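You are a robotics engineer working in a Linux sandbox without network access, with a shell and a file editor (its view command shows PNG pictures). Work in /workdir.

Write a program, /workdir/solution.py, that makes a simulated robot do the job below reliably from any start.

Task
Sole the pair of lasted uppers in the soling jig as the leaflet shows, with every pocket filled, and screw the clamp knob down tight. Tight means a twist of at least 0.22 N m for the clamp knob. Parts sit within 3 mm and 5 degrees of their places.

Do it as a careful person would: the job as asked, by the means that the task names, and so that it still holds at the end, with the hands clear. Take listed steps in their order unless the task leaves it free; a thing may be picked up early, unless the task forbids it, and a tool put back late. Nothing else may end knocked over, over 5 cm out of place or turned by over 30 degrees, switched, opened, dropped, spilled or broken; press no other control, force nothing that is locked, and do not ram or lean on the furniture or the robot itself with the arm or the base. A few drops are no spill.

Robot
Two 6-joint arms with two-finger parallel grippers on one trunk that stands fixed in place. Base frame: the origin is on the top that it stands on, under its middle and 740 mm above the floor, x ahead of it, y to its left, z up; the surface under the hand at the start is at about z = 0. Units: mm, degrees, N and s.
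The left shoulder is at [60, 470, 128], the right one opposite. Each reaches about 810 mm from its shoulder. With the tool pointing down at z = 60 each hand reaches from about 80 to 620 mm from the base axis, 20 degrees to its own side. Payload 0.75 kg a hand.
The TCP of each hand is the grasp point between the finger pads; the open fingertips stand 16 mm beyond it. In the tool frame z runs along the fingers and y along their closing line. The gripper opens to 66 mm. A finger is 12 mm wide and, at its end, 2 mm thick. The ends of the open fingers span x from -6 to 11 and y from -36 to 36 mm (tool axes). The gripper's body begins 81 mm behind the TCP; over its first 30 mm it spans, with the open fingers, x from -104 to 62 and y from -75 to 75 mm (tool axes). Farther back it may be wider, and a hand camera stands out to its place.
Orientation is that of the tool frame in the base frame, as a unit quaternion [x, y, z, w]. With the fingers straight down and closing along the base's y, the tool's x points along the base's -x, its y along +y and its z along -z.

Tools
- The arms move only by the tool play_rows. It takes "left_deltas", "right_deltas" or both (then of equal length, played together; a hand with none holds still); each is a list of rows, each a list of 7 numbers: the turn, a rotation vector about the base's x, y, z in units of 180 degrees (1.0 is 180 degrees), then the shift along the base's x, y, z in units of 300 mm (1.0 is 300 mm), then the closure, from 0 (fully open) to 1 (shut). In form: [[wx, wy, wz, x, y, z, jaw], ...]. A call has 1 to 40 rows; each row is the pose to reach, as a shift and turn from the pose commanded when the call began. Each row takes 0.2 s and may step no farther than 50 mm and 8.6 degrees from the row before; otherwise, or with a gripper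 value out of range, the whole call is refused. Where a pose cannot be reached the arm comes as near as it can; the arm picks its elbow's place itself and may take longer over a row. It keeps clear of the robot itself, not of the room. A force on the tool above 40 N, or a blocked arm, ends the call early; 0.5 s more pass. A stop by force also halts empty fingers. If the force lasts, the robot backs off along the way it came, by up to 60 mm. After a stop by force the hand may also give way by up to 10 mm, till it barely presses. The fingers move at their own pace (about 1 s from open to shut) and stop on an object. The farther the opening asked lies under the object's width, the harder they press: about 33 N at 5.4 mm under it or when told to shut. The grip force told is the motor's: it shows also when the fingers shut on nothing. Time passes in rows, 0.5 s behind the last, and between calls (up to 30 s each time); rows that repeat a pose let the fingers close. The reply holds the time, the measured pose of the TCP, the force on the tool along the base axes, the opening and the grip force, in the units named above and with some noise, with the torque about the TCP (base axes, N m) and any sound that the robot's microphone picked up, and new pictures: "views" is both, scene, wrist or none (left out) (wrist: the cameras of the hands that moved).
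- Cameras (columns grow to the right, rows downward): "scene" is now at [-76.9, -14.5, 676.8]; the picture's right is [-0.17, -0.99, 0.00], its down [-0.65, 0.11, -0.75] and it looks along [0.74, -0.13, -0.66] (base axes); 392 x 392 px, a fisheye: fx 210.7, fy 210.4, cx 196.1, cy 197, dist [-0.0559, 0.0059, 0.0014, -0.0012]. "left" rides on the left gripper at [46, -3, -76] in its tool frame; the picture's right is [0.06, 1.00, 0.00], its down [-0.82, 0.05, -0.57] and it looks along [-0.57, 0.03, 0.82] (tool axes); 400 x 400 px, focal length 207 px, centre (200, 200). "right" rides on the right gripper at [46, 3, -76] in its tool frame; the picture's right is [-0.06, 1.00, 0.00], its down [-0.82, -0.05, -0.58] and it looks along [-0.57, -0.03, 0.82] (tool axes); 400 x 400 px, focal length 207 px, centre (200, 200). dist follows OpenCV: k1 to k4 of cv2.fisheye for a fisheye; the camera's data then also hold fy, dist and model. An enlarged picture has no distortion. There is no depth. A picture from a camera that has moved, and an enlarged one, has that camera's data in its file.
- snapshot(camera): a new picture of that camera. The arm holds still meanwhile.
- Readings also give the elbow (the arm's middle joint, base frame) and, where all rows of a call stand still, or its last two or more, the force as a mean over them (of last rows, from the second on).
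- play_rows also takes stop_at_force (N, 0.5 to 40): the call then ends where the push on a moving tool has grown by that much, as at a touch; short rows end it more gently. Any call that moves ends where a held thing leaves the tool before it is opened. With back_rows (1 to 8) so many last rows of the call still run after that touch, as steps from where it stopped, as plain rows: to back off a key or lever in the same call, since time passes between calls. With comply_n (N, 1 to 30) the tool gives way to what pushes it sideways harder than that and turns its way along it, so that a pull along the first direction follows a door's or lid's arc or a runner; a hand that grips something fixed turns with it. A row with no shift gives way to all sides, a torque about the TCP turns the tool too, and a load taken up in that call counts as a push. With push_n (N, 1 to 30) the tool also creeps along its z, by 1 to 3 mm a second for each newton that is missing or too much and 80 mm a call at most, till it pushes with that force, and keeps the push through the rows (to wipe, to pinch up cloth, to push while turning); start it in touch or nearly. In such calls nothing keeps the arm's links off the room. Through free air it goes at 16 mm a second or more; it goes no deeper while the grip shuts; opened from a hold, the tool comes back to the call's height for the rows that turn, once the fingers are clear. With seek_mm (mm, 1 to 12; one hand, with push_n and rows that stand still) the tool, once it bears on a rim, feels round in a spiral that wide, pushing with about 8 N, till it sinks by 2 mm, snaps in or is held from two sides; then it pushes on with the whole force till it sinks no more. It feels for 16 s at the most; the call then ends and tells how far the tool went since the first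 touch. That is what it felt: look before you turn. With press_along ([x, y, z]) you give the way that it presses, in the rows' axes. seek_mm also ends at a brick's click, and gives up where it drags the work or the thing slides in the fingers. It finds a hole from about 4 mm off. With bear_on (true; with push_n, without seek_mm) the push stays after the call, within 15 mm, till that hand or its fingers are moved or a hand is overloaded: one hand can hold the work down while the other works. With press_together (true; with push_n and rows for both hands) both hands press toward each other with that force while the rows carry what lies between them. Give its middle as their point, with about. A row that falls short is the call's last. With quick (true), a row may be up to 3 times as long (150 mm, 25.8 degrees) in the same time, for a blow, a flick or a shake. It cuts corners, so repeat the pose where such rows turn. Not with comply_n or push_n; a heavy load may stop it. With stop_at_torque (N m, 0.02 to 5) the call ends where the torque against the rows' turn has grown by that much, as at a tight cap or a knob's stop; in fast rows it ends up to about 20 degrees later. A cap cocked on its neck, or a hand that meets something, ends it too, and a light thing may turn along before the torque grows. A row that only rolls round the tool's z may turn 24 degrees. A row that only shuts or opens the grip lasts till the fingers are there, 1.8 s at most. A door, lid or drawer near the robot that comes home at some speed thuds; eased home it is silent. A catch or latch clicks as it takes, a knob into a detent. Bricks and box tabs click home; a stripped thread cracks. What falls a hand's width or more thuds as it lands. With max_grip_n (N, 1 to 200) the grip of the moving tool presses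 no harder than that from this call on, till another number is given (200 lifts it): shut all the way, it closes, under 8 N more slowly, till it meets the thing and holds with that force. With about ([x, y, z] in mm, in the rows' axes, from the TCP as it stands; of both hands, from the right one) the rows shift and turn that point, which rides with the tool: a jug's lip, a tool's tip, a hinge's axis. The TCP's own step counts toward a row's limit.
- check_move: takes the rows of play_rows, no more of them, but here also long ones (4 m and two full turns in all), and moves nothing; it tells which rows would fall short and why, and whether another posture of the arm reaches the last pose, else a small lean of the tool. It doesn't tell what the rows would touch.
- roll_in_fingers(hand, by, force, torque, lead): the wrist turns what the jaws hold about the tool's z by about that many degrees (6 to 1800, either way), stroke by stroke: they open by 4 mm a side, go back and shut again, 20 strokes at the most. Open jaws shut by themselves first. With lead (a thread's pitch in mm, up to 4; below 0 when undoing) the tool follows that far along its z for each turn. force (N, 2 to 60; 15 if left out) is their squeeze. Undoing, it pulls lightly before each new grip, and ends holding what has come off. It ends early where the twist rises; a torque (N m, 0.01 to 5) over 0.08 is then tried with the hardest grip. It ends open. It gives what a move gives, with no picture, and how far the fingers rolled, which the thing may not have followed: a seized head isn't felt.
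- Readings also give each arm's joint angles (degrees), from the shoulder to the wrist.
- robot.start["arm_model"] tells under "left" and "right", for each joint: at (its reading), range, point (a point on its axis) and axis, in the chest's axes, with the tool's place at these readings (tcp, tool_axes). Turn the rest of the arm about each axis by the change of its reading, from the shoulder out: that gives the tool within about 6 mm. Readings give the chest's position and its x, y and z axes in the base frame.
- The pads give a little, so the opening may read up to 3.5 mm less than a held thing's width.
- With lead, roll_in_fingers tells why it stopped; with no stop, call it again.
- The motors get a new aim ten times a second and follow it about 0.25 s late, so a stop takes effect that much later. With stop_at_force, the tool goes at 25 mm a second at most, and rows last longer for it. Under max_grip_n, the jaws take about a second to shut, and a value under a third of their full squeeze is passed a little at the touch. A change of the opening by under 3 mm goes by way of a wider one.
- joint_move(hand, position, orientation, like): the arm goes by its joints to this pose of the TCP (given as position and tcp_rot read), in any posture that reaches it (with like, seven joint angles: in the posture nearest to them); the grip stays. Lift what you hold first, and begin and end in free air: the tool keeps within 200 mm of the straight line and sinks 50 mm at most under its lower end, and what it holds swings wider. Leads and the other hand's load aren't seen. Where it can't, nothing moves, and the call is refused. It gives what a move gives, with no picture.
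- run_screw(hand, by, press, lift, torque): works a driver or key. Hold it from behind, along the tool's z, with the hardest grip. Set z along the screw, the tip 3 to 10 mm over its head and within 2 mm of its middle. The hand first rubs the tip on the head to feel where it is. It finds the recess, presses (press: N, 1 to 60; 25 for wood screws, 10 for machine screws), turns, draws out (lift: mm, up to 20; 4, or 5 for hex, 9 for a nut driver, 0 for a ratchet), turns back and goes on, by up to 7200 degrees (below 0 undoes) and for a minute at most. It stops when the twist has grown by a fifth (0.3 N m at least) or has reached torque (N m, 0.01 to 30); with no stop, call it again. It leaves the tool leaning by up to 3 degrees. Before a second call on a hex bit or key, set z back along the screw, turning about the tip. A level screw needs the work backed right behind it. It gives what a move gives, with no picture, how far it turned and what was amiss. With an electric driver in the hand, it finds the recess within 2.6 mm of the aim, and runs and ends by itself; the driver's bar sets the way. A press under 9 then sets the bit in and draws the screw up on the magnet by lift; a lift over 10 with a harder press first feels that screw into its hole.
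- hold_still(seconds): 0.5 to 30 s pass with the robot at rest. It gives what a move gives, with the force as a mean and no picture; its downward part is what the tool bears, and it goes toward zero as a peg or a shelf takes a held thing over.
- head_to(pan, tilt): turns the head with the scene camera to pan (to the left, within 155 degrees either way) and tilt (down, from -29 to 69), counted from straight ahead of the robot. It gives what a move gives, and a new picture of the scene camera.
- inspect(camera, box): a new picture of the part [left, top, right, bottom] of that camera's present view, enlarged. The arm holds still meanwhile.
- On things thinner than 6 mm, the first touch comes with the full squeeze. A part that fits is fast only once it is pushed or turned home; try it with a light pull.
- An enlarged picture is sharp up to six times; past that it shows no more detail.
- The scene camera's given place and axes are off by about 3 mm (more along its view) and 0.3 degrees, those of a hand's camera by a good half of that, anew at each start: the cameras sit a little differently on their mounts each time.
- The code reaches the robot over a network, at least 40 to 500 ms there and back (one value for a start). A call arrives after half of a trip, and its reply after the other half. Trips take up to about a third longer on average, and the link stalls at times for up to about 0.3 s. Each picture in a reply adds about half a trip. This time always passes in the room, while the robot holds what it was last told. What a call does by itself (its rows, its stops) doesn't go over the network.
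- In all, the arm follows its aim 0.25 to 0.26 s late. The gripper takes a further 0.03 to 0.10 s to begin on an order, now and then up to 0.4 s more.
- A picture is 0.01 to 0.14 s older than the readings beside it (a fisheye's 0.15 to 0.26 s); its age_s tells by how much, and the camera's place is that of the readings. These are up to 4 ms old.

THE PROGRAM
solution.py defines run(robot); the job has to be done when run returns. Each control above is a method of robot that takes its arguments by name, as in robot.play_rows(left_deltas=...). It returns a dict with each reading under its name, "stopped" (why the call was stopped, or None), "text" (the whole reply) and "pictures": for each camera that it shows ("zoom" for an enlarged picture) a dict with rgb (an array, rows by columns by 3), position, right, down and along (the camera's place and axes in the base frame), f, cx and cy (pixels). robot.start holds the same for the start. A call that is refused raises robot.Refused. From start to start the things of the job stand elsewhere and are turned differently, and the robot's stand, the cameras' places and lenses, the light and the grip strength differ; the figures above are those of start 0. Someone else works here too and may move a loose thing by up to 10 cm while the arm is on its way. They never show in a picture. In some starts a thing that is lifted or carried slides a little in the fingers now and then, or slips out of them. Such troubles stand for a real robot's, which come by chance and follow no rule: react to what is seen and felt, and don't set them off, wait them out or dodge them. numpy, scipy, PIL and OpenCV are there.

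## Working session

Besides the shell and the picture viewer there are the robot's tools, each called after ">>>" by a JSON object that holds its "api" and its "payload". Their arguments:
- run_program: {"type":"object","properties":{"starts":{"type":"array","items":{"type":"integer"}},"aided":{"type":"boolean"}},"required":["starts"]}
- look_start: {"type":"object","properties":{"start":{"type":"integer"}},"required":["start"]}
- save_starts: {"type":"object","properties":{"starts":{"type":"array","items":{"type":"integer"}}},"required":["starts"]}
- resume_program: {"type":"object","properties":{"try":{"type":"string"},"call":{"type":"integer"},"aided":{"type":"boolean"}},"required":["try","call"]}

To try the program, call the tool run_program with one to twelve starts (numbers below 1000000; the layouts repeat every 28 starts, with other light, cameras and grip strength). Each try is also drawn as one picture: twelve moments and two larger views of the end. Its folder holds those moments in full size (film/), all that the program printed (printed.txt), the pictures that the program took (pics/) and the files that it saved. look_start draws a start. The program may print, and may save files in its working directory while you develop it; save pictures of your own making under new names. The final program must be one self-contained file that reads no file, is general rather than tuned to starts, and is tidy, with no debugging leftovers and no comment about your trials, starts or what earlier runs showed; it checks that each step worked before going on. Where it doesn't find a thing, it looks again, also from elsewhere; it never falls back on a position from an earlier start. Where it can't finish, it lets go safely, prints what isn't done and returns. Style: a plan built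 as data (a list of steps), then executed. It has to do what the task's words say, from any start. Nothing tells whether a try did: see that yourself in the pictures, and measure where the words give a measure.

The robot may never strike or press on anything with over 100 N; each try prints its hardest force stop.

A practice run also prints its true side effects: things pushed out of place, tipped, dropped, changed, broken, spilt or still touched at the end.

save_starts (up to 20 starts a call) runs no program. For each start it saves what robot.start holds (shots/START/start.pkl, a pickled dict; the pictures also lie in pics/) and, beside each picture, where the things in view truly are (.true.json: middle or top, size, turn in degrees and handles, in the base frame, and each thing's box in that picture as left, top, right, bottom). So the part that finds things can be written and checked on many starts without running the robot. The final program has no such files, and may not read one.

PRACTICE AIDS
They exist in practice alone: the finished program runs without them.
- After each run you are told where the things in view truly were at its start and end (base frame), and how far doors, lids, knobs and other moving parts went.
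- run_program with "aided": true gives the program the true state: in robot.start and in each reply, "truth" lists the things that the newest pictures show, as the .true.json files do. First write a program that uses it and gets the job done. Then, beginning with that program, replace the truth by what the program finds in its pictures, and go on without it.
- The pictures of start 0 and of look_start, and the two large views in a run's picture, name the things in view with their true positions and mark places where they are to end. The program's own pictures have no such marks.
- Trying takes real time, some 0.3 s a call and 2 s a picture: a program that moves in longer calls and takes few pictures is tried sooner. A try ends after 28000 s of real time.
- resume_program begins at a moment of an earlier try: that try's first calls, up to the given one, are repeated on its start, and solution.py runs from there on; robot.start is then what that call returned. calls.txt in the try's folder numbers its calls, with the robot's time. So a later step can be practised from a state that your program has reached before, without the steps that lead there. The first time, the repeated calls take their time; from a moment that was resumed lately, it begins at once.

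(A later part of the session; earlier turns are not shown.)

>>> {"api": "run_program", "payload": {"starts": [97,34,59,29,32,66,73,47,22,87], "aided": true}}

```text
start 97: the program ran to its end; ended at 329 s after 152 calls; force stops 0; side effects: none; picture: runs/053_start97/film.png
truly, at the start (base frame, mm): left outsole middle [441.0, 166.0, 5.0], turned -6.0 degrees; left midsole middle [145.0, 333.0, 11.0], turned -150.0 degrees; lasted left upper middle [610.0, 380.0, 41.0], turned 90.0 degrees; cushion pad middle [498.0, 249.0, 5.0], turned 31.0 degrees; cushion pad middle [237.0, 96.0, 5.0], turned 78.0 degrees; cushion pad middle [323.0, 190.0, 5.0], turned -132.0 degrees; arch shank middle [374.0, 332.0, 5.0], turned 152.0 degrees; press cap middle [220.0, -59.0, 9.0], turned 5.0 degrees; right outsole middle [629.0, -354.0, 5.0], turned 112.0 degrees; right midsole middle [431.0, -285.0, 11.0], turned 2.0 degrees; lasted right upper middle [490.0, -456.0, 41.0], turned 69.0 degrees; cushion pad middle [219.0, -256.0, 5.0], turned -173.0 degrees; cushion pad middle [378.0, -405.0, 5.0], turned -149.0 degrees; cushion pad middle [405.0, -448.0, 5.0], turned 98.0 degrees; heel light middle [141.0, -78.0, 5.0], turned 78.0 degrees; arch shank middle [118.0, -181.0, 5.0], turned -113.0 degrees
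truly, at the end (base frame, mm): left outsole middle [441.0, 166.0, 5.0], turned -6.0 degrees; left midsole middle [145.0, 333.0, 11.0], turned -150.0 degrees; lasted left upper middle [610.0, 380.0, 41.0], turned 90.0 degrees; cushion pad middle [498.0, 249.0, 5.0], turned 31.0 degrees; cushion pad middle [237.0, 96.0, 5.0], turned 78.0 degrees; cushion pad middle [323.0, 190.0, 5.0], turned -132.0 degrees; heel light middle [550.0, 381.0, 5.0], turned 66.0 degrees; arch shank middle [374.0, 332.0, 5.0], turned 152.0 degrees; press cap middle [220.0, -59.0, 9.0], turned 5.0 degrees; right outsole middle [629.0, -354.0, 5.0], turned 112.0 degrees; right midsole middle [431.0, -285.0, 11.0], turned 2.0 degrees; lasted right upper middle [490.0, -456.0, 41.0], turned 69.0 degrees; cushion pad middle [219.0, -256.0, 5.0], turned -173.0 degrees; cushion pad middle [378.0, -405.0, 5.0], turned -149.0 degrees; heel light middle [141.0, -78.0, 5.0], turned 78.0 degrees; arch shank middle [118.0, -181.0, 5.0], turned -113.0 degrees
wrench right
TRIAL P0 z0 171.5 F 9 60:-0.5/0.07 60:-0.5/0.07 60:-0.4/0.05 60:-0.4/0.04 60:-0.4/0.10 [] t 146
TRIAL UA z0 170.8 F 4 60:+2.9/0.02 -60:+5.0/-0.03 [] t 167
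TRIAL PA z0 169.7 F 9 60:-0.1/0.13 60:-0.1/0.08 60:-0.0/0.07 60:+0.3/0.07 60:+0.0/0.06 [] t 190
TRIAL PB z0 170.4 F 9 60:-0.3/0.12 60:-0.3/0.06 60:+0.1/0.09 60:+0.4/0.14 60:+0.2/0.12 [] t 224
TRIAL UB z0 171.0 F 6 60:-1.0/0.08 60:-1.3/0.01 60:-1.9/0.08 60:-1.8/0.13 60:-2.2/0.03 [] t 254
TRIAL F1 z0 170.0 F 10 60:-0.2/0.10 60:-0.5/0.07 60:-0.6/0.04 60:-0.6/0.11 60:-0.7/0.10 [] t 287
TRIAL F2 z0 167.9 F 18 60:-0.4/0.04 60:-0.6/0.05 60:-0.7/0.06 60:-1.0/0.06 60:-1.5/0.06 [] t 318
FINAL []
END calls 152 t 329.1 real 427

start 34: the program ran to its end; ended at 332 s after 152 calls; force stops 0; side effects: none; picture: runs/053_start34/film.png
truly, at the start (base frame, mm): left outsole middle [442.0, 165.0, 5.0], turned 6.0 degrees; left midsole middle [569.0, 321.0, 11.0], turned -75.0 degrees; lasted left upper middle [279.0, 453.0, 41.0], turned 140.0 degrees; cushion pad middle [477.0, 242.0, 5.0], turned 165.0 degrees; cushion pad middle [250.0, -2.0, 5.0], turned -168.0 degrees; cushion pad middle [405.0, 242.0, 5.0], turned 37.0 degrees; heel light middle [364.0, 275.0, 5.0], turned -159.0 degrees; arch shank middle [423.0, 484.0, 5.0], turned -24.0 degrees; press cap middle [231.0, 272.0, 9.0], turned 103.0 degrees; right outsole middle [431.0, -219.0, 5.0], turned -6.0 degrees; right midsole middle [445.0, -309.0, 11.0], turned -1.0 degrees; lasted right upper middle [482.0, -508.0, 41.0], turned 35.0 degrees; cushion pad middle [348.0, -400.0, 5.0], turned 130.0 degrees; heel light middle [231.0, -456.0, 5.0], turned -170.0 degrees; arch shank middle [169.0, -336.0, 5.0], turned -163.0 degrees; press cap middle [297.0, -303.0, 9.0], turned -65.0 degrees
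truly, at the end (base frame, mm): left outsole middle [442.0, 165.0, 5.0], turned 6.0 degrees; left midsole middle [569.0, 321.0, 11.0], turned -75.0 degrees; lasted left upper middle [279.0, 453.0, 41.0], turned 140.0 degrees; cushion pad middle [477.0, 242.0, 5.0], turned 165.0 degrees; cushion pad middle [250.0, -2.0, 5.0], turned -168.0 degrees; cushion pad middle [405.0, 242.0, 5.0], turned 37.0 degrees; heel light middle [364.0, 275.0, 5.0], turned -159.0 degrees; arch shank middle [423.0, 484.0, 5.0], turned -24.0 degrees; press cap middle [231.0, 272.0, 9.0], turned 103.0 degrees; right outsole middle [431.0, -219.0, 5.0], turned -6.0 degrees; right midsole middle [445.0, -309.0, 11.0], turned -1.0 degrees; lasted right upper middle [482.0, -508.0, 41.0], turned 35.0 degrees; cushion pad middle [101.0, -190.0, 5.0], turned -80.0 degrees; cushion pad middle [495.0, -399.0, 5.0], turned -46.0 degrees; cushion pad middle [348.0, -400.0, 5.0], turned 130.0 degrees; heel light middle [231.0, -456.0, 5.0], turned -170.0 degrees
168.9 F 18 60:-0.7/0.07 60:-0.8/0.06 60:-1.4/0.01 60:-2.2/0.03 60:-2.5/0.07 [] t 147
TRIAL UA z0 169.7 F 4 60:-0.5/0.03 60:-0.3/0.02 60:+0.3/0.03 60:+0.7/0.03 60:+0.8/0.08 [] t 177
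TRIAL PA z0 169.8 F 7 60:-0.0/0.01 60:-0.3/0.06 60:-0.2/0.08 60:-0.4/0.04 60:+0.0/0.07 [] t 205
TRIAL PB z0 171.0 F 9 60:-0.7/0.14 60:-0.6/0.06 60:-1.1/0.04 60:-1.7/0.09 60:-2.0/0.03 [] t 235
TRIAL UB z0 168.0 F 0 60:-0.7/0.02 60:-1.7/0.08 60:-1.7/0.08 60:-2.1/0.08 60:-2.0/0.09 [] t 264
TRIAL F1 z0 169.6 F 8 60:+0.1/0.07 60:+0.0/0.04 60:+0.5/0.06 60:+0.4/0.03 60:+0.3/0.07 [] t 292
TRIAL F2 z0 168.3 F 8 60:-0.4/0.04 60:-0.2/0.05 60:-0.1/0.09 60:-0.1/0.08 60:-0.1/0.02 [] t 321
FINAL []
END calls 152 t 332.1 real 417

start 59: the program ran to its end; ended at 358 s after 156 calls; force stops 0; side effects: none; picture: runs/053_start59/film.png
truly, at the start (base frame, mm): left outsole middle [418.0, 160.0, 5.0], turned 174.0 degrees; left midsole middle [552.0, 296.0, 11.0], turned 150.0 degrees; lasted left upper middle [437.0, 443.0, 41.0], turned -11.0 degrees; cushion pad middle [185.0, 79.0, 5.0], turned 48.0 degrees; cushion pad middle [259.0, 430.0, 5.0], turned -128.0 degrees; heel light middle [275.0, 129.0, 5.0], turned 158.0 degrees; arch shank middle [252.0, 13.0, 5.0], turned -132.0 degrees; press cap middle [329.0, 248.0, 9.0], turned -133.0 degrees; right outsole middle [361.0, -235.0, 5.0], turned 22.0 degrees; right midsole middle [505.0, -372.0, 11.0], turned 2.0 degrees; lasted right upper middle [89.0, -291.0, 41.0], turned 177.0 degrees; cushion pad middle [491.0, -218.0, 5.0], turned -96.0 degrees; cushion pad middle [187.0, -129.0, 5.0], turned 74.0 degrees; cushion pad middle [605.0, -446.0, 5.0], turned 29.0 degrees; press cap middle [371.0, -411.0, 9.0], turned -28.0 degrees; press bar middle [662.0, -330.0, 6.0], turned -89.0 degrees
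truly, at the end (base frame, mm): left outsole middle [418.0, 160.0, 5.0], turned 174.0 degrees; left midsole middle [552.0, 296.0, 11.0], turned 150.0 degrees; lasted left upper middle [437.0, 443.0, 41.0], turned -11.0 degrees; cushion pad middle [259.0, 430.0, 5.0], turned -128.0 degrees; heel light middle [275.0, 129.0, 5.0], turned 158.0 degrees; arch shank middle [252.0, 13.0, 5.0], turned -132.0 degrees; press cap middle [329.0, 248.0, 9.0], turned -133.0 degrees; right outsole middle [361.0, -235.0, 5.0], turned 22.0 degrees; right midsole middle [505.0, -372.0, 11.0], turned 2.0 degrees; lasted right upper middle [89.0, -291.0, 41.0], turned 177.0 degrees; cushion pad middle [491.0, -218.0, 5.0], turned -96.0 degrees; cushion pad middle [187.0, -129.0, 5.0], turned 74.0 degrees; arch shank middle [501.0, -281.0, 5.0], turned 35.0 degrees; press cap middle [371.0, -411.0, 9.0], turned -28.0 degrees; press bar middle [662.0, -330.0, 6.0], turned -89.0 degrees; clamp knob middle [369.0, -20.0, 151.0], turned 31.0 degrees
/0.04 60:-1.6/0.08 60:-1.8/0.03 60:-2.3/0.03 [] t 162
TRIAL UA z0 167.9 F -0 60:-1.0/0.12 60:-1.5/0.10 60:-1.8/0.04 60:-2.3/0.09 60:-3.4/0.09 [] t 192
TRIAL PA z0 170.5 F 9 60:-0.7/0.13 60:-1.0/0.09 60:-1.0/0.04 60:-1.3/0.14 60:-1.4/0.12 [] t 225
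TRIAL PB z0 170.3 F 8 60:+0.4/0.15 60:+0.8/0.11 60:+0.2/0.10 60:-0.1/0.09 60:+0.2/0.12 [] t 259
TRIAL UB z0 170.5 F 0 60:+1.2/0.06 60:+2.7/0.03 -120:+2.2/-0.01 [([369.0, -21.0, 156.0], 2)] t 286
TRIAL F1 z0 172.1 F 9 60:-0.2/0.05 60:+0.1/0.08 60:+0.6/0.04 60:+0.7/0.09 60:+0.8/0.07 [] t 314
TRIAL F2 z0 170.2 F 10 60:-0.2/0.03 60:+0.1/0.08 60:+0.1/0.11 60:+0.2/0.07 60:+0.2/0.03 [] t 346
FINAL [([369.0, -20.0, 151.0], 0)]
END calls 156 t 357.8 real 419

start 29: the program ran to its end; ended at 334 s after 151 calls; force stops 0; side effects: none; picture: runs/053_start29/film.png
truly, at the start (base frame, mm): left outsole middle [437.0, 174.0, 5.0], turned 0.0 degrees; left midsole middle [450.0, 265.0, 11.0], turned 6.0 degrees; lasted left upper middle [526.0, 411.0, 41.0], turned -76.0 degrees; cushion pad middle [509.0, 118.0, 5.0], turned 97.0 degrees; heel light middle [199.0, 309.0, 5.0], turned -7.0 degrees; arch shank middle [328.0, 321.0, 5.0], turned 180.0 degrees; press cap middle [162.0, 135.0, 9.0], turned 4.0 degrees; right outsole middle [375.0, -211.0, 5.0], turned -16.0 degrees; right midsole middle [455.0, -340.0, 11.0], turned -9.0 degrees; lasted right upper middle [383.0, -440.0, 41.0], turned 10.0 degrees; cushion pad middle [298.0, -350.0, 5.0], turned -120.0 degrees; cushion pad middle [327.0, -309.0, 5.0], turned -79.0 degrees; press cap middle [296.0, 254.0, 9.0], turned -125.0 degrees; press bar middle [560.0, -499.0, 6.0], turned -175.0 degrees; clamp knob middle [250.0, 22.0, 9.0], turned -79.0 degrees; soling leaflet middle [636.0, -48.0, 133.0], turned -88.0 degrees
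truly, at the end (base frame, mm): left outsole middle [437.0, 174.0, 5.0], turned 0.0 degrees; left midsole middle [450.0, 265.0, 11.0], turned 6.0 degrees; lasted left upper middle [526.0, 411.0, 41.0], turned -76.0 degrees; cushion pad middle [438.0, 362.0, 5.0], turned -38.0 degrees; cushion pad middle [128.0, 178.0, 5.0], turned 25.0 degrees; arch shank middle [328.0, 321.0, 5.0], turned 180.0 degrees; press cap middle [162.0, 135.0, 9.0], turned 4.0 degrees; right outsole middle [375.0, -211.0, 5.0], turned -16.0 degrees; right midsole middle [455.0, -340.0, 11.0], turned -9.0 degrees; lasted right upper middle [383.0, -440.0, 41.0], turned 10.0 degrees; cushion pad middle [298.0, -350.0, 5.0], turned -120.0 degrees; cushion pad middle [327.0, -309.0, 5.0], turned -79.0 degrees; cushion pad middle [108.0, -238.0, 5.0], turned 123.0 degrees; heel light middle [150.0, -381.0, 5.0], turned 67.0 degrees; press cap middle [296.0, 254.0, 9.0], turned -125.0 degrees; press bar middle [560.0, -499.0, 6.0], turned -175.0 degrees
-0.4/0.09 60:-0.5/0.03 60:-0.2/0.12 60:+0.2/0.07 [([368.0, -20.0, 152.0], 0)] t 180
TRIAL PA z0 171.7 F 11 60:-0.1/0.09 60:+0.1/0.10 60:+0.2/0.09 60:+0.3/0.10 60:+0.5/0.04 [([368.0, -20.0, 152.0], 0)] t 212
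TRIAL PB- z0 170.3 F 10 60:-0.5/0.06 60:-0.5/0.10 60:-0.6/0.11 60:-0.7/0.05 60:-0.8/0.10 [([369.0, -20.0, 152.0], 0)] t 242
TRIAL UB- z0 170.6 F 6 60:+3.5/0.02 -60:+1.7/-0.05 [([369.0, -20.0, 155.0], 0)] t 264
TRIAL F1 z0 172.1 F 9 60:-0.4/0.09 60:-0.3/0.03 60:-0.6/0.09 60:-0.6/0.08 60:-0.8/0.08 [([369.0, -20.0, 152.0], 0)] t 290
TRIAL F2 z0 169.2 F 8 60:-0.3/0.08 60:-0.4/0.08 60:-0.6/0.09 60:-0.8/0.04 60:-0.9/0.08 [([368.0, -20.0, 151.0], 0)] t 322
FINAL []
END calls 151 t 333.6 real 402

start 32: the program ran to its end; ended at 363 s after 152 calls; force stops 0; side effects: none; picture: runs/053_start32/film.png
truly, at the start (base frame, mm): left outsole middle [305.0, 215.0, 5.0], turned 3.0 degrees; left midsole middle [518.0, 320.0, 11.0], turned 7.0 degrees; lasted left upper middle [441.0, 485.0, 41.0], turned 55.0 degrees; cushion pad middle [271.0, 333.0, 5.0], turned 1.0 degrees; cushion pad middle [206.0, 151.0, 5.0], turned 17.0 degrees; heel light middle [206.0, 419.0, 5.0], turned -94.0 degrees; arch shank middle [260.0, 398.0, 5.0], turned 26.0 degrees; press cap middle [192.0, -54.0, 9.0], turned 90.0 degrees; right outsole middle [345.0, -178.0, 5.0], turned 0.0 degrees; right midsole middle [361.0, -289.0, 11.0], turned 5.0 degrees; lasted right upper middle [315.0, -445.0, 41.0], turned -66.0 degrees; cushion pad middle [348.0, -115.0, 5.0], turned 154.0 degrees; arch shank middle [549.0, -294.0, 5.0], turned 36.0 degrees; press cap middle [215.0, -140.0, 9.0], turned -149.0 degrees; press bar middle [609.0, -279.0, 6.0], turned 89.0 degrees; clamp knob middle [130.0, 339.0, 9.0], turned -82.0 degrees
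truly, at the end (base frame, mm): left outsole middle [305.0, 215.0, 5.0], turned 3.0 degrees; left midsole middle [518.0, 320.0, 11.0], turned 7.0 degrees; lasted left upper middle [441.0, 485.0, 41.0], turned 55.0 degrees; cushion pad middle [271.0, 333.0, 5.0], turned 1.0 degrees; cushion pad middle [53.0, 129.0, 5.0], turned 60.0 degrees; heel light middle [206.0, 419.0, 5.0], turned -94.0 degrees; arch shank middle [260.0, 398.0, 5.0], turned 26.0 degrees; press cap middle [192.0, -54.0, 9.0], turned 90.0 degrees; right outsole middle [345.0, -178.0, 5.0], turned 0.0 degrees; right midsole middle [361.0, -289.0, 11.0], turned 5.0 degrees; lasted right upper middle [315.0, -445.0, 41.0], turned -66.0 degrees; cushion pad middle [194.0, 1.0, 5.0], turned -75.0 degrees; heel light middle [114.0, -6.0, 5.0], turned -151.0 degrees; press cap middle [215.0, -140.0, 9.0], turned -149.0 degrees; press bar middle [609.0, -279.0, 6.0], turned 89.0 degrees; clamp knob middle [318.0, 30.0, 151.0], turned -94.0 degrees
7.9 F 18 60:-0.5/0.02 60:-0.8/0.08 60:-1.0/0.04 60:-1.5/0.05 60:-1.7/0.09 [] t 153
TRIAL UA z0 168.0 F -0 60:-0.6/0.13 60:-0.7/0.07 60:-0.8/0.08 60:-1.1/0.06 60:-1.5/0.05 [] t 186
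TRIAL PA z0 168.2 F 17 60:-0.7/0.19 60:-1.1/0.07 60:-2.2/0.06 60:-2.8/0.05 60:-3.0/0.07 [] t 220
TRIAL PB z0 170.7 F 8 60:-0.3/0.08 60:-0.7/0.13 60:-0.6/0.08 60:-0.5/0.10 60:-0.2/0.11 [] t 253
TRIAL UB z0 170.2 F 3 60:-0.2/0.07 60:-0.3/0.08 60:-0.1/0.07 60:-0.0/0.08 60:+0.2/0.10 [] t 286
TRIAL F1 z0 170.1 F 7 60:-0.4/0.06 60:-0.6/0.07 60:-1.0/0.07 60:-1.2/0.04 60:-1.3/0.10 [] t 318
TRIAL F2 z0 169.0 F 7 60:-0.2/0.02 60:-0.5/0.06 60:-0.6/0.10 60:-0.9/0.07 60:-1.0/0.08 [] t 350
FINAL []
END calls 152 t 362.6 real 418

start 66: the program ran to its end; ended at 390 s after 172 calls; force stops 0; side effects: none; picture: runs/053_start66/film.png
truly, at the start (base frame, mm): left outsole middle [343.0, 159.0, 5.0], turned 1.0 degrees; left midsole middle [266.0, 308.0, 11.0], turned 180.0 degrees; lasted left upper middle [411.0, 448.0, 41.0], turned 68.0 degrees; cushion pad middle [227.0, 436.0, 5.0], turned -9.0 degrees; heel light middle [193.0, 42.0, 5.0], turned -170.0 degrees; arch shank middle [136.0, 299.0, 5.0], turned -134.0 degrees; press cap middle [157.0, 188.0, 9.0], turned -144.0 degrees; right outsole middle [292.0, -214.0, 5.0], turned 171.0 degrees; right midsole middle [556.0, -373.0, 11.0], turned 71.0 degrees; lasted right upper middle [277.0, -498.0, 41.0], turned -86.0 degrees; cushion pad middle [247.0, -381.0, 5.0], turned 90.0 degrees; heel light middle [457.0, -277.0, 5.0], turned -84.0 degrees; arch shank middle [109.0, -357.0, 5.0], turned 91.0 degrees; press cap middle [53.0, -327.0, 9.0], turned -147.0 degrees; press bar middle [398.0, -447.0, 6.0], turned 109.0 degrees; clamp knob middle [138.0, 116.0, 9.0], turned -62.0 degrees
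truly, at the end (base frame, mm): left outsole middle [343.0, 159.0, 5.0], turned 1.0 degrees; left midsole middle [266.0, 308.0, 11.0], turned 180.0 degrees; lasted left upper middle [411.0, 448.0, 41.0], turned 68.0 degrees; cushion pad middle [126.0, -77.0, 5.0], turned 64.0 degrees; heel light middle [193.0, 42.0, 5.0], turned -170.0 degrees; press cap middle [157.0, 188.0, 9.0], turned -144.0 degrees; right outsole middle [292.0, -214.0, 5.0], turned 171.0 degrees; right midsole middle [556.0, -373.0, 11.0], turned 71.0 degrees; lasted right upper middle [277.0, -498.0, 41.0], turned -86.0 degrees; cushion pad middle [247.0, -381.0, 5.0], turned 90.0 degrees; cushion pad middle [73.0, -95.0, 5.0], turned 34.0 degrees; heel light middle [457.0, -277.0, 5.0], turned -84.0 degrees; arch shank middle [109.0, -357.0, 5.0], turned 91.0 degrees; press cap middle [53.0, -327.0, 9.0], turned -147.0 degrees; press bar middle [398.0, -447.0, 6.0], turned 109.0 degrees; clamp knob middle [269.0, -20.0, 151.0], turned 88.0 degrees
4/0.03 60:-0.2/0.05 60:-0.7/0.03 60:-0.6/0.06 [] t 196
TRIAL UA z0 168.7 F -0 60:-0.3/0.07 60:-0.6/0.07 60:-0.6/0.08 60:-1.2/0.11 60:-1.5/0.00 [] t 226
TRIAL PA z0 169.7 F 16 60:-0.1/0.07 60:-0.5/0.06 60:-1.3/0.07 60:-1.6/0.06 60:-1.8/0.05 [] t 256
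TRIAL PB z0 171.4 F 7 60:-0.5/0.09 60:+0.1/0.10 60:-0.0/0.08 60:-0.8/0.11 60:-0.9/0.10 [] t 286
TRIAL UB z0 172.4 F 4 60:+0.1/0.14 60:+0.3/0.09 60:+0.3/0.12 60:+0.5/0.08 60:+0.1/0.06 [] t 317
TRIAL F1 z0 170.2 F 17 60:-0.5/0.04 60:-0.8/0.05 60:-1.2/0.07 60:-1.5/0.08 60:-1.8/0.09 [] t 347
TRIAL F2 z0 168.6 F 17 60:-0.4/0.03 60:-0.9/0.08 60:-1.3/0.08 60:-1.5/0.06 60:-1.7/0.06 [] t 379
FINAL [([269.0, -20.0, 151.0], 0)]
END calls 172 t 390.0 real 478

start 73: the program ran to its end; ended at 380 s after 153 calls; force stops 0; side effects: none; picture: runs/053_start73/film.png
truly, at the start (base frame, mm): left outsole middle [387.0, 224.0, 5.0], turned 0.0 degrees; left midsole middle [322.0, 319.0, 11.0], turned -177.0 degrees; lasted left upper middle [578.0, 414.0, 41.0], turned 81.0 degrees; cushion pad middle [219.0, 218.0, 5.0], turned -57.0 degrees; cushion pad middle [358.0, 405.0, 5.0], turned -102.0 degrees; heel light middle [345.0, 450.0, 5.0], turned 117.0 degrees; arch shank middle [259.0, 423.0, 5.0], turned 121.0 degrees; press cap middle [95.0, 299.0, 9.0], turned -17.0 degrees; right outsole middle [304.0, -432.0, 5.0], turned 150.0 degrees; right midsole middle [336.0, -223.0, 11.0], turned 9.0 degrees; lasted right upper middle [580.0, -304.0, 41.0], turned -18.0 degrees; cushion pad middle [215.0, -242.0, 5.0], turned -23.0 degrees; cushion pad middle [224.0, 29.0, 5.0], turned -65.0 degrees; heel light middle [188.0, -103.0, 5.0], turned 145.0 degrees; arch shank middle [98.0, -319.0, 5.0], turned -113.0 degrees; press cap middle [102.0, -175.0, 9.0], turned -178.0 degrees
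truly, at the end (base frame, mm): left outsole middle [387.0, 224.0, 5.0], turned 0.0 degrees; left midsole middle [322.0, 319.0, 11.0], turned -177.0 degrees; lasted left upper middle [578.0, 414.0, 41.0], turned 81.0 degrees; cushion pad middle [113.0, 121.0, 5.0], turned 102.0 degrees; cushion pad middle [219.0, 218.0, 5.0], turned -57.0 degrees; cushion pad middle [358.0, 405.0, 5.0], turned -102.0 degrees; heel light middle [345.0, 450.0, 5.0], turned 117.0 degrees; arch shank middle [259.0, 423.0, 5.0], turned 121.0 degrees; press cap middle [95.0, 299.0, 9.0], turned -17.0 degrees; right outsole middle [304.0, -432.0, 5.0], turned 150.0 degrees; right midsole middle [336.0, -223.0, 11.0], turned 9.0 degrees; lasted right upper middle [580.0, -304.0, 41.0], turned -18.0 degrees; cushion pad middle [166.0, -25.0, 5.0], turned -165.0 degrees; cushion pad middle [215.0, -242.0, 5.0], turned -23.0 degrees; cushion pad middle [224.0, 29.0, 5.0], turned -65.0 degrees; arch shank middle [98.0, -319.0, 5.0], turned -113.0 degrees
 19 60:-2.0/0.05 60:-2.3/0.06 60:-2.8/0.06 60:-3.2/0.04 60:-3.4/0.07 [] t 168
TRIAL UA z0 169.4 F 2 60:-0.1/0.10 60:-0.3/0.11 60:-1.0/0.10 60:-0.7/0.09 60:-0.7/0.08 [] t 201
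TRIAL PA z0 169.2 F 15 60:-0.6/0.15 60:-0.7/0.12 60:-1.1/0.06 60:-1.7/0.04 60:-1.9/0.07 [] t 235
TRIAL PB z0 171.6 F 6 60:-0.1/0.07 60:-0.5/0.07 60:-0.3/0.08 60:-0.3/0.11 60:+0.2/0.09 [] t 269
TRIAL UB z0 172.7 F -0 60:+0.2/0.03 60:+0.7/0.03 60:+1.1/0.04 60:+3.1/0.01 -240:+3.3/-0.07 [] t 308
TRIAL F1 z0 169.4 F 19 60:-0.2/0.04 60:-0.7/0.04 60:-1.2/0.08 60:-1.6/0.03 60:-2.1/0.07 [] t 334
TRIAL F2 z0 166.3 F 17 60:-0.1/0.08 60:-0.5/0.07 60:-1.2/0.06 60:-1.6/0.06 60:-1.7/0.09 [] t 367
FINAL []
END calls 153 t 379.2 real 443

start 47: the program ran to its end; ended at 323 s after 148 calls; force stops 0; side effects: none; picture: runs/053_start47/film.png
truly, at the start (base frame, mm): left outsole middle [451.0, 165.0, 5.0], turned -7.0 degrees; left midsole middle [617.0, 295.0, 11.0], turned 20.0 degrees; lasted left upper middle [443.0, 443.0, 41.0], turned 98.0 degrees; cushion pad middle [303.0, 169.0, 5.0], turned -71.0 degrees; heel light middle [236.0, -1.0, 5.0], turned 30.0 degrees; arch shank middle [340.0, 466.0, 5.0], turned -133.0 degrees; press cap middle [93.0, 179.0, 9.0], turned 110.0 degrees; right outsole middle [436.0, -216.0, 5.0], turned 0.0 degrees; right midsole middle [660.0, -447.0, 11.0], turned 74.0 degrees; lasted right upper middle [447.0, -321.0, 41.0], turned 8.0 degrees; cushion pad middle [435.0, -154.0, 5.0], turned 133.0 degrees; cushion pad middle [207.0, -259.0, 5.0], turned 52.0 degrees; heel light middle [239.0, -529.0, 5.0], turned 60.0 degrees; arch shank middle [367.0, -157.0, 5.0], turned -17.0 degrees; press cap middle [258.0, -322.0, 9.0], turned -101.0 degrees; press bar middle [507.0, -523.0, 6.0], turned -131.0 degrees
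truly, at the end (base frame, mm): left outsole middle [451.0, 165.0, 5.0], turned -7.0 degrees; left midsole middle [617.0, 295.0, 11.0], turned 20.0 degrees; lasted left upper middle [443.0, 443.0, 41.0], turned 98.0 degrees; cushion pad middle [303.0, 169.0, 5.0], turned -71.0 degrees; heel light middle [236.0, -1.0, 5.0], turned 30.0 degrees; arch shank middle [340.0, 466.0, 5.0], turned -133.0 degrees; press cap middle [93.0, 179.0, 9.0], turned 110.0 degrees; right outsole middle [436.0, -216.0, 5.0], turned 0.0 degrees; right midsole middle [660.0, -447.0, 11.0], turned 74.0 degrees; lasted right upper middle [447.0, -321.0, 41.0], turned 8.0 degrees; cushion pad middle [435.0, -154.0, 5.0], turned 133.0 degrees; arch shank middle [367.0, -157.0, 5.0], turned -17.0 degrees; press cap middle [258.0, -322.0, 9.0], turned -101.0 degrees; press bar middle [507.0, -523.0, 6.0], turned -131.0 degrees; clamp knob middle [368.0, -20.0, 151.0], turned 56.0 degrees; soling leaflet middle [648.0, -55.0, 133.0], turned -90.0 degrees
TRIAL UA z0 170.5 F 5 60:+1.7/0.05 -60:+1.9/-0.05 [([368.0, -21.0, 156.0], 1)] t 190
TRIAL PA z0 169.1 F 16 60:-0.8/0.04 60:-1.3/0.08 60:-1.7/0.07 60:-2.4/0.09 60:-3.2/0.05 [([368.0, -20.0, 152.0], 0)] t 213
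TRIAL PB z0 171.0 F 8 60:+0.8/0.12 60:+1.8/0.12 -120:+1.6/-0.00 [([368.0, -20.0, 153.0], 1)] t 241
TRIAL UB z0 171.3 F 0 60:+3.8/0.05 -60:+2.2/0.00 [([368.0, -20.0, 156.0], 0)] t 256
TRIAL F1 z0 171.4 F 8 60:-0.3/0.07 60:-0.4/0.04 60:-0.5/0.11 60:-0.6/0.10 60:-0.8/0.08 [([368.0, -20.0, 152.0], 0)] t 280
TRIAL F2 z0 167.7 F 9 60:-0.1/0.09 60:-0.2/0.05 60:-0.4/0.09 60:-0.5/0.10 60:-0.5/0.10 [([368.0, -20.0, 151.0], 0)] t 310
FINAL [([368.0, -20.0, 151.0], 0)]
END calls 148 t 322.3 real 403

start 22: the program ran to its end; ended at 353 s after 141 calls; force stops 0; side effects: none; picture: runs/053_start22/film.png
truly, at the start (base frame, mm): left outsole middle [437.0, 174.0, 5.0], turned 0.0 degrees; left midsole middle [564.0, 325.0, 11.0], turned 174.0 degrees; lasted left upper middle [554.0, 410.0, 41.0], turned 175.0 degrees; cushion pad middle [292.0, -197.0, 5.0], turned 33.0 degrees; cushion pad middle [461.0, 116.0, 5.0], turned -3.0 degrees; cushion pad middle [254.0, 77.0, 5.0], turned 176.0 degrees; heel light middle [297.0, 185.0, 5.0], turned -132.0 degrees; arch shank middle [248.0, 179.0, 5.0], turned 22.0 degrees; press cap middle [345.0, 456.0, 9.0], turned 89.0 degrees; right outsole middle [227.0, -304.0, 5.0], turned -138.0 degrees; right midsole middle [408.0, -306.0, 11.0], turned 151.0 degrees; lasted right upper middle [484.0, -421.0, 41.0], turned -5.0 degrees; cushion pad middle [366.0, -175.0, 5.0], turned -168.0 degrees; heel light middle [644.0, -308.0, 5.0], turned 173.0 degrees; arch shank middle [341.0, -421.0, 5.0], turned 56.0 degrees; press cap middle [170.0, 12.0, 9.0], turned -2.0 degrees
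truly, at the end (base frame, mm): left outsole middle [437.0, 174.0, 5.0], turned 0.0 degrees; left midsole middle [564.0, 325.0, 11.0], turned 174.0 degrees; lasted left upper middle [554.0, 410.0, 41.0], turned 175.0 degrees; cushion pad middle [461.0, 116.0, 5.0], turned -3.0 degrees; cushion pad middle [254.0, 77.0, 5.0], turned 176.0 degrees; heel light middle [297.0, 185.0, 5.0], turned -132.0 degrees; arch shank middle [248.0, 179.0, 5.0], turned 22.0 degrees; press cap middle [345.0, 456.0, 9.0], turned 89.0 degrees; right outsole middle [227.0, -304.0, 5.0], turned -138.0 degrees; right midsole middle [408.0, -306.0, 11.0], turned 151.0 degrees; lasted right upper middle [484.0, -421.0, 41.0], turned -5.0 degrees; cushion pad middle [366.0, -175.0, 5.0], turned -168.0 degrees; cushion pad middle [204.0, -432.0, 5.0], turned 94.0 degrees; press cap middle [170.0, 12.0, 9.0], turned -2.0 degrees; press bar middle [662.0, -400.0, 6.0], turned -24.0 degrees; clamp knob middle [369.0, -20.0, 151.0], turned 177.0 degrees
wrench right
TRIAL P0 z0 169.7 F 8 60:-0.1/0.05 60:-0.2/0.04 60:-0.2/0.05 60:-0.5/0.06 60:-0.5/0.05 [] t 176
TRIAL UA- z0 171.9 F 2 60:+5.9/0.00 -60:+6.9/0.02 [([367.0, -18.0, 161.0], 1)] t 201
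trouble PA the clamp knob is not where it should be
TRIAL PB- z0 168.9 F 17 60:-0.4/0.14 60:-0.7/0.05 60:-1.2/0.01 60:-1.7/0.12 60:-1.8/0.04 [] t 233
TRIAL UB- z0 171.7 F 2 60:-0.6/0.05 60:-0.7/0.03 60:+0.2/-0.01 60:+0.1/-0.01 60:-0.1/0.07 [] t 268
TRIAL F1 z0 172.1 F 8 60:-0.3/0.08 60:-0.5/0.07 60:-0.2/0.00 60:-0.2/0.02 60:-0.3/0.08 [] t 306
TRIAL F2 z0 169.9 F 8 60:-0.0/0.02 60:-0.1/0.06 60:+0.1/0.07 60:+0.0/0.01 60:+0.1/0.05 [] t 340
FINAL [([369.0, -20.0, 151.0], 0)]
END calls 141 t 352.7 real 392

start 87: the program ran to its end; ended at 350 s after 152 calls; force stops 0; side effects: none; picture: runs/053_start87/film.png
truly, at the start (base frame, mm): left outsole middle [418.0, 160.0, 5.0], turned 174.0 degrees; left midsole middle [552.0, 296.0, 11.0], turned 150.0 degrees; lasted left upper middle [437.0, 443.0, 41.0], turned -11.0 degrees; cushion pad middle [185.0, 79.0, 5.0], turned 48.0 degrees; heel light middle [275.0, 129.0, 5.0], turned 158.0 degrees; arch shank middle [252.0, 13.0, 5.0], turned -132.0 degrees; press cap middle [329.0, 248.0, 9.0], turned -133.0 degrees; right outsole middle [361.0, -235.0, 5.0], turned 22.0 degrees; right midsole middle [505.0, -372.0, 11.0], turned 2.0 degrees; lasted right upper middle [89.0, -291.0, 41.0], turned 177.0 degrees; cushion pad middle [491.0, -218.0, 5.0], turned -96.0 degrees; cushion pad middle [187.0, -129.0, 5.0], turned 74.0 degrees; cushion pad middle [605.0, -446.0, 5.0], turned 29.0 degrees; press cap middle [371.0, -411.0, 9.0], turned -28.0 degrees; press bar middle [662.0, -330.0, 6.0], turned -89.0 degrees; clamp knob middle [205.0, 192.0, 9.0], turned -98.0 degrees
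truly, at the end (base frame, mm): left outsole middle [418.0, 160.0, 5.0], turned 174.0 degrees; left midsole middle [552.0, 296.0, 11.0], turned 150.0 degrees; lasted left upper middle [437.0, 443.0, 41.0], turned -11.0 degrees; cushion pad middle [259.0, 430.0, 5.0], turned -128.0 degrees; heel light middle [275.0, 129.0, 5.0], turned 158.0 degrees; arch shank middle [252.0, 13.0, 5.0], turned -132.0 degrees; press cap middle [329.0, 248.0, 9.0], turned -133.0 degrees; right outsole middle [361.0, -235.0, 5.0], turned 22.0 degrees; right midsole middle [505.0, -372.0, 11.0], turned 2.0 degrees; lasted right upper middle [89.0, -291.0, 41.0], turned 177.0 degrees; cushion pad middle [491.0, -218.0, 5.0], turned -96.0 degrees; cushion pad middle [187.0, -129.0, 5.0], turned 74.0 degrees; arch shank middle [501.0, -281.0, 5.0], turned 35.0 degrees; press cap middle [371.0, -411.0, 9.0], turned -28.0 degrees; press bar middle [662.0, -330.0, 6.0], turned -89.0 degrees; clamp knob middle [369.0, -20.0, 151.0], turned -1.0 degrees
4/0.06 60:-0.8/-0.02 60:-1.2/0.07 60:-1.5/0.04 60:-1.8/0.01 [] t 158
TRIAL UA z0 170.3 F 6 60:-0.1/0.08 60:+0.1/0.11 60:-0.1/-0.01 60:+0.2/0.03 60:+0.3/0.09 [] t 194
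TRIAL PA z0 170.8 F 9 60:+0.1/0.13 60:-0.2/0.05 60:-0.1/0.04 60:+0.0/0.06 60:+0.5/0.09 [] t 226
TRIAL PB z0 171.8 F 9 60:+0.2/0.13 60:+0.8/0.08 60:+0.7/0.09 60:+0.1/0.05 60:-0.0/0.07 [] t 259
TRIAL UB z0 171.2 F 2 60:+4.1/-0.02 -60:+0.9/0.00 [([368.0, -20.0, 155.0], 0)] t 283
TRIAL F1 z0 168.9 F 9 60:-0.2/0.06 60:-0.1/0.05 60:-0.3/0.06 60:-0.7/0.07 60:-0.6/0.03 [] t 306
TRIAL F2 z0 167.7 F 9 60:-0.1/0.07 60:-0.2/0.01 60:-0.1/0.04 60:-0.4/0.02 60:-0.6/0.05 [] t 337
FINAL [([369.0, -20.0, 151.0], 0)]
END calls 152 t 349.1 real 429
```

```bash
cd /workdir; grep -h "TRIAL" runs/053_*/out.txt | awk '{t=substr($2,1,1); n[t]++; if ($0 ~ / -[0-9]+:/) c[t]++; if ($0 ~ /STOP/) s[t]++} END {for (t in n) print t, n[t], "climbed", c[t]+0, "stops", s[t]+0}'; grep -A12 "TRIAL UA" runs/053_start22/out.txt; ls runs/053_start22 | tr '\n' ' '
```

```text
P 29 climbed 1 stops 0
F 20 climbed 0 stops 0
U 20 climbed 8 stops 0
TRIAL UA- z0 171.9 F 2 60:+5.9/0.00 -60:+6.9/0.02 [([367.0, -18.0, 161.0], 1)] t 201
  gap 47.5 -> 47.7 0.1N z 184.0 F [-5.01 -7.96 -3.81]
  L33 amp knob 19:0.20/71 sur 2.4 arm [-1.2 -1.1 -0.2] own [ 0.  -0.1  0.3 -0.   0.   0. ]
  L34 amp knob 19:0.20/71 sur 2.4 arm [-1.2 -1.1 -0.2] own [ 0.  -0.1  0.3 -0.   0.   0. ]
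  L35 amp knob 19:0.20/71 sur 2.4 arm [-1.2 -1.1 -0.2] own [ 0.  -0.1  0.3 -0.   0.   0. ]
trouble PA the clamp knob is not where it should be
  L36 amp knob 19:0.64/66 sur 1.9 arm [ 0.3 -0.  -0.3] own [ 0.  -0.  -0.1 -0.   0.  -0. ]
  L37 amp knob 19:0.64/66 sur 1.9 arm [ 0.3 -0.  -0.3] own [ 0.  -0.  -0.1 -0.   0.  -0. ]
  L38 amp knob 19:0.64/66 sur 1.9 arm [ 0.3 -0.  -0.3] own [ 0.  -0.  -0.1 -0.   0.  -0. ]
  before [([369.0, -20.0, 153.0], 0)]
  gap 0.0 -> 35.7 20.2N z 169.0 F [1.36 0.74 7.31]
   stroke 299 0.04 [-0.9 -0.1 21.5] 145.5
TRIAL PB- z0 168.9 F 17 60:-0.4/0.14 60:-0.7/0.05 60:-1.2/0.01 60:-1.7/0.12 60:-1.8/0.04 [] t 233
L001.jpg L002.jpg L003.jpg L004.jpg L005.jpg L006.jpg L007.jpg L008.jpg L009.jpg L010.jpg L011.jpg L012.jpg L013.jpg L014.jpg L015.jpg L016.jpg L017.jpg L018.jpg L019.jpg L020.jpg L021.jpg L022.jpg L023.jpg L024.jpg L025.jpg L026.jpg L027.jpg L028.jpg L029.jpg L030.jpg L031.jpg L032.jpg L033.jpg L034.jpg L035.jpg L036.jpg L037.jpg L038.jpg L039.jpg L040.jpg L041.jpg L042.jpg L043.jpg L044.jpg L045.jpg calls.txt film film.png log.pkl out.txt pics printed.txt solution.py 
```

```bash
cd /workdir && cat runs/046_start22/printed.txt | tail -20; sed -n 712,740p runs/046_start22/calls.txt | cut -c1-160; ls runs/046_start22/pics | wc -l; ls runs/046_start22/pics | grep png | awk 'NR%1==0' | tail -130 | head -40 | tr '\n' ' '; cat mont.py; cat m_kn3.py | head -30
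```

```text
right outsole: the move ended early: stopped in row 10 (right hand): the held thing left the tool; the commanded pose is now the measured one
left inner pad: the cushion pad does not go into its place
left inner pad: the cushion pad does not go into its place
right outer pad: the move ended early: the arm fell short
left upper: the move ended early: the arm fell short
clamp knob: the clamp knob is not where it should be
clamp knob: the clamp knob is not where it should be
clamp knob: no clamp knob is in sight
clamp knob: no clamp knob is in sight
clamp knob: no clamp knob is in sight
clamp knob: no clamp knob is in sight
clamp knob: no clamp knob is in sight
clamp knob: no clamp knob is in sight
Not done: clamp knob, tightening, checking the clamp
712 1996.9 s play_rows
713 1997.3 s snapshot
714 2006.4 s play_rows
715 2006.9 s snapshot
716 2022.5 s play_rows
717 2022.9 s snapshot
718 2031.0 s play_rows
719 2031.5 s snapshot
720 2046.7 s play_rows
721 2047.1 s snapshot
722 2055.8 s play_rows
723 2057.8 s play_rows
724 2059.6 s play_rows
725 2060.0 s snapshot
726 2072.1 s play_rows
727 2073.5 s head_to
728 2074.1 s inspect
729 2074.7 s inspect
730 2075.3 s inspect
731 2075.9 s inspect
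732 2076.5 s inspect
733 2077.2 s inspect
734 2083.9 s play_rows
735 2084.3 s snapshot
736 2094.7 s play_rows
737 2095.1 s snapshot
738 2102.1 s snapshot
739 2108.1 s play_rows
740 2109.5 s head_to
0
import sys, cv2, numpy as np
# usage: mont.py out cols scale files...
out, cols, sc = sys.argv[1], int(sys.argv[2]), float(sys.argv[3])
ims=[cv2.imread(f) for f in sys.argv[4:]]
S=int(400*sc)
o=[]
for f,im in zip(sys.argv[4:],ims):
    h,w=im.shape[:2]; k=S/max(h,w)
    t=cv2.resize(im,(int(w*k),int(h*k)),interpolation=cv2.INTER_CUBIC if k>1 else cv2.INTER_AREA)
    c=np.zeros((S,S,3),np.uint8); c[:t.shape[0],:t.shape[1]]=t
    cv2.putText(c,f.split('/')[-1][:-4],(3,12),0,0.45,(0,255,255),1)
    o.append(c)
while len(o)%cols: o.append(np.zeros((S,S,3),np.uint8))
cv2.imwrite(out,np.vstack([np.hstack(o[i:i+cols]) for i in range(0,len(o),cols)]))
import glob,re
for f in sorted(glob.glob('runs/03[48]_*/out.txt')+glob.glob('runs/04[0157]_*/out.txt')):
    s=open(f).read()
    if '== clamp knob' not in s or '== tightening' not in s: continue
    k=s[s.index('== clamp knob'):s.index('== tightening')]; t=s[s.index('== tightening'):]
    ch=re.findall(r'choice clamp knob.*\] (\w)\w+ cost \S+ w \d+ lean (\d+)',k)
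    g=re.findall(r'gap 0.0 -> (\S+) (\S+)N z (\S+)',k)
    m=[(re.sub(r'\s+',' ',a).split()[:3],b) for a,b in re.findall(r'miss \[(.*?)\] proud \S+ stop (\S+)',k)]
    rel=re.findall(r'gap 40.5 -> \S+ \S+ z (\S+)',k)
    r=[x.split()[2] for x in re.findall(r'rests \[(.*?)\]',k)]
    print(f[5:17],ch[-1],'grip',g[-1][1],'z',g[-1][2],'rel',rel,'dz %.1f'%(float(rel[-1])-float(g[-1][2])),' '.join(f'{a[2]}({a[0]},{a[1]};s{b})' for a,b in m),'R',r,'T',re.findall(r'tight (\S+)',t)[-1:], len(re.findall('stroke',t)))ls: cannot access 'runs/046_start22/pics': No such file or directory
ls: cannot access 'runs/046_start22/pics': No such file or directory
```

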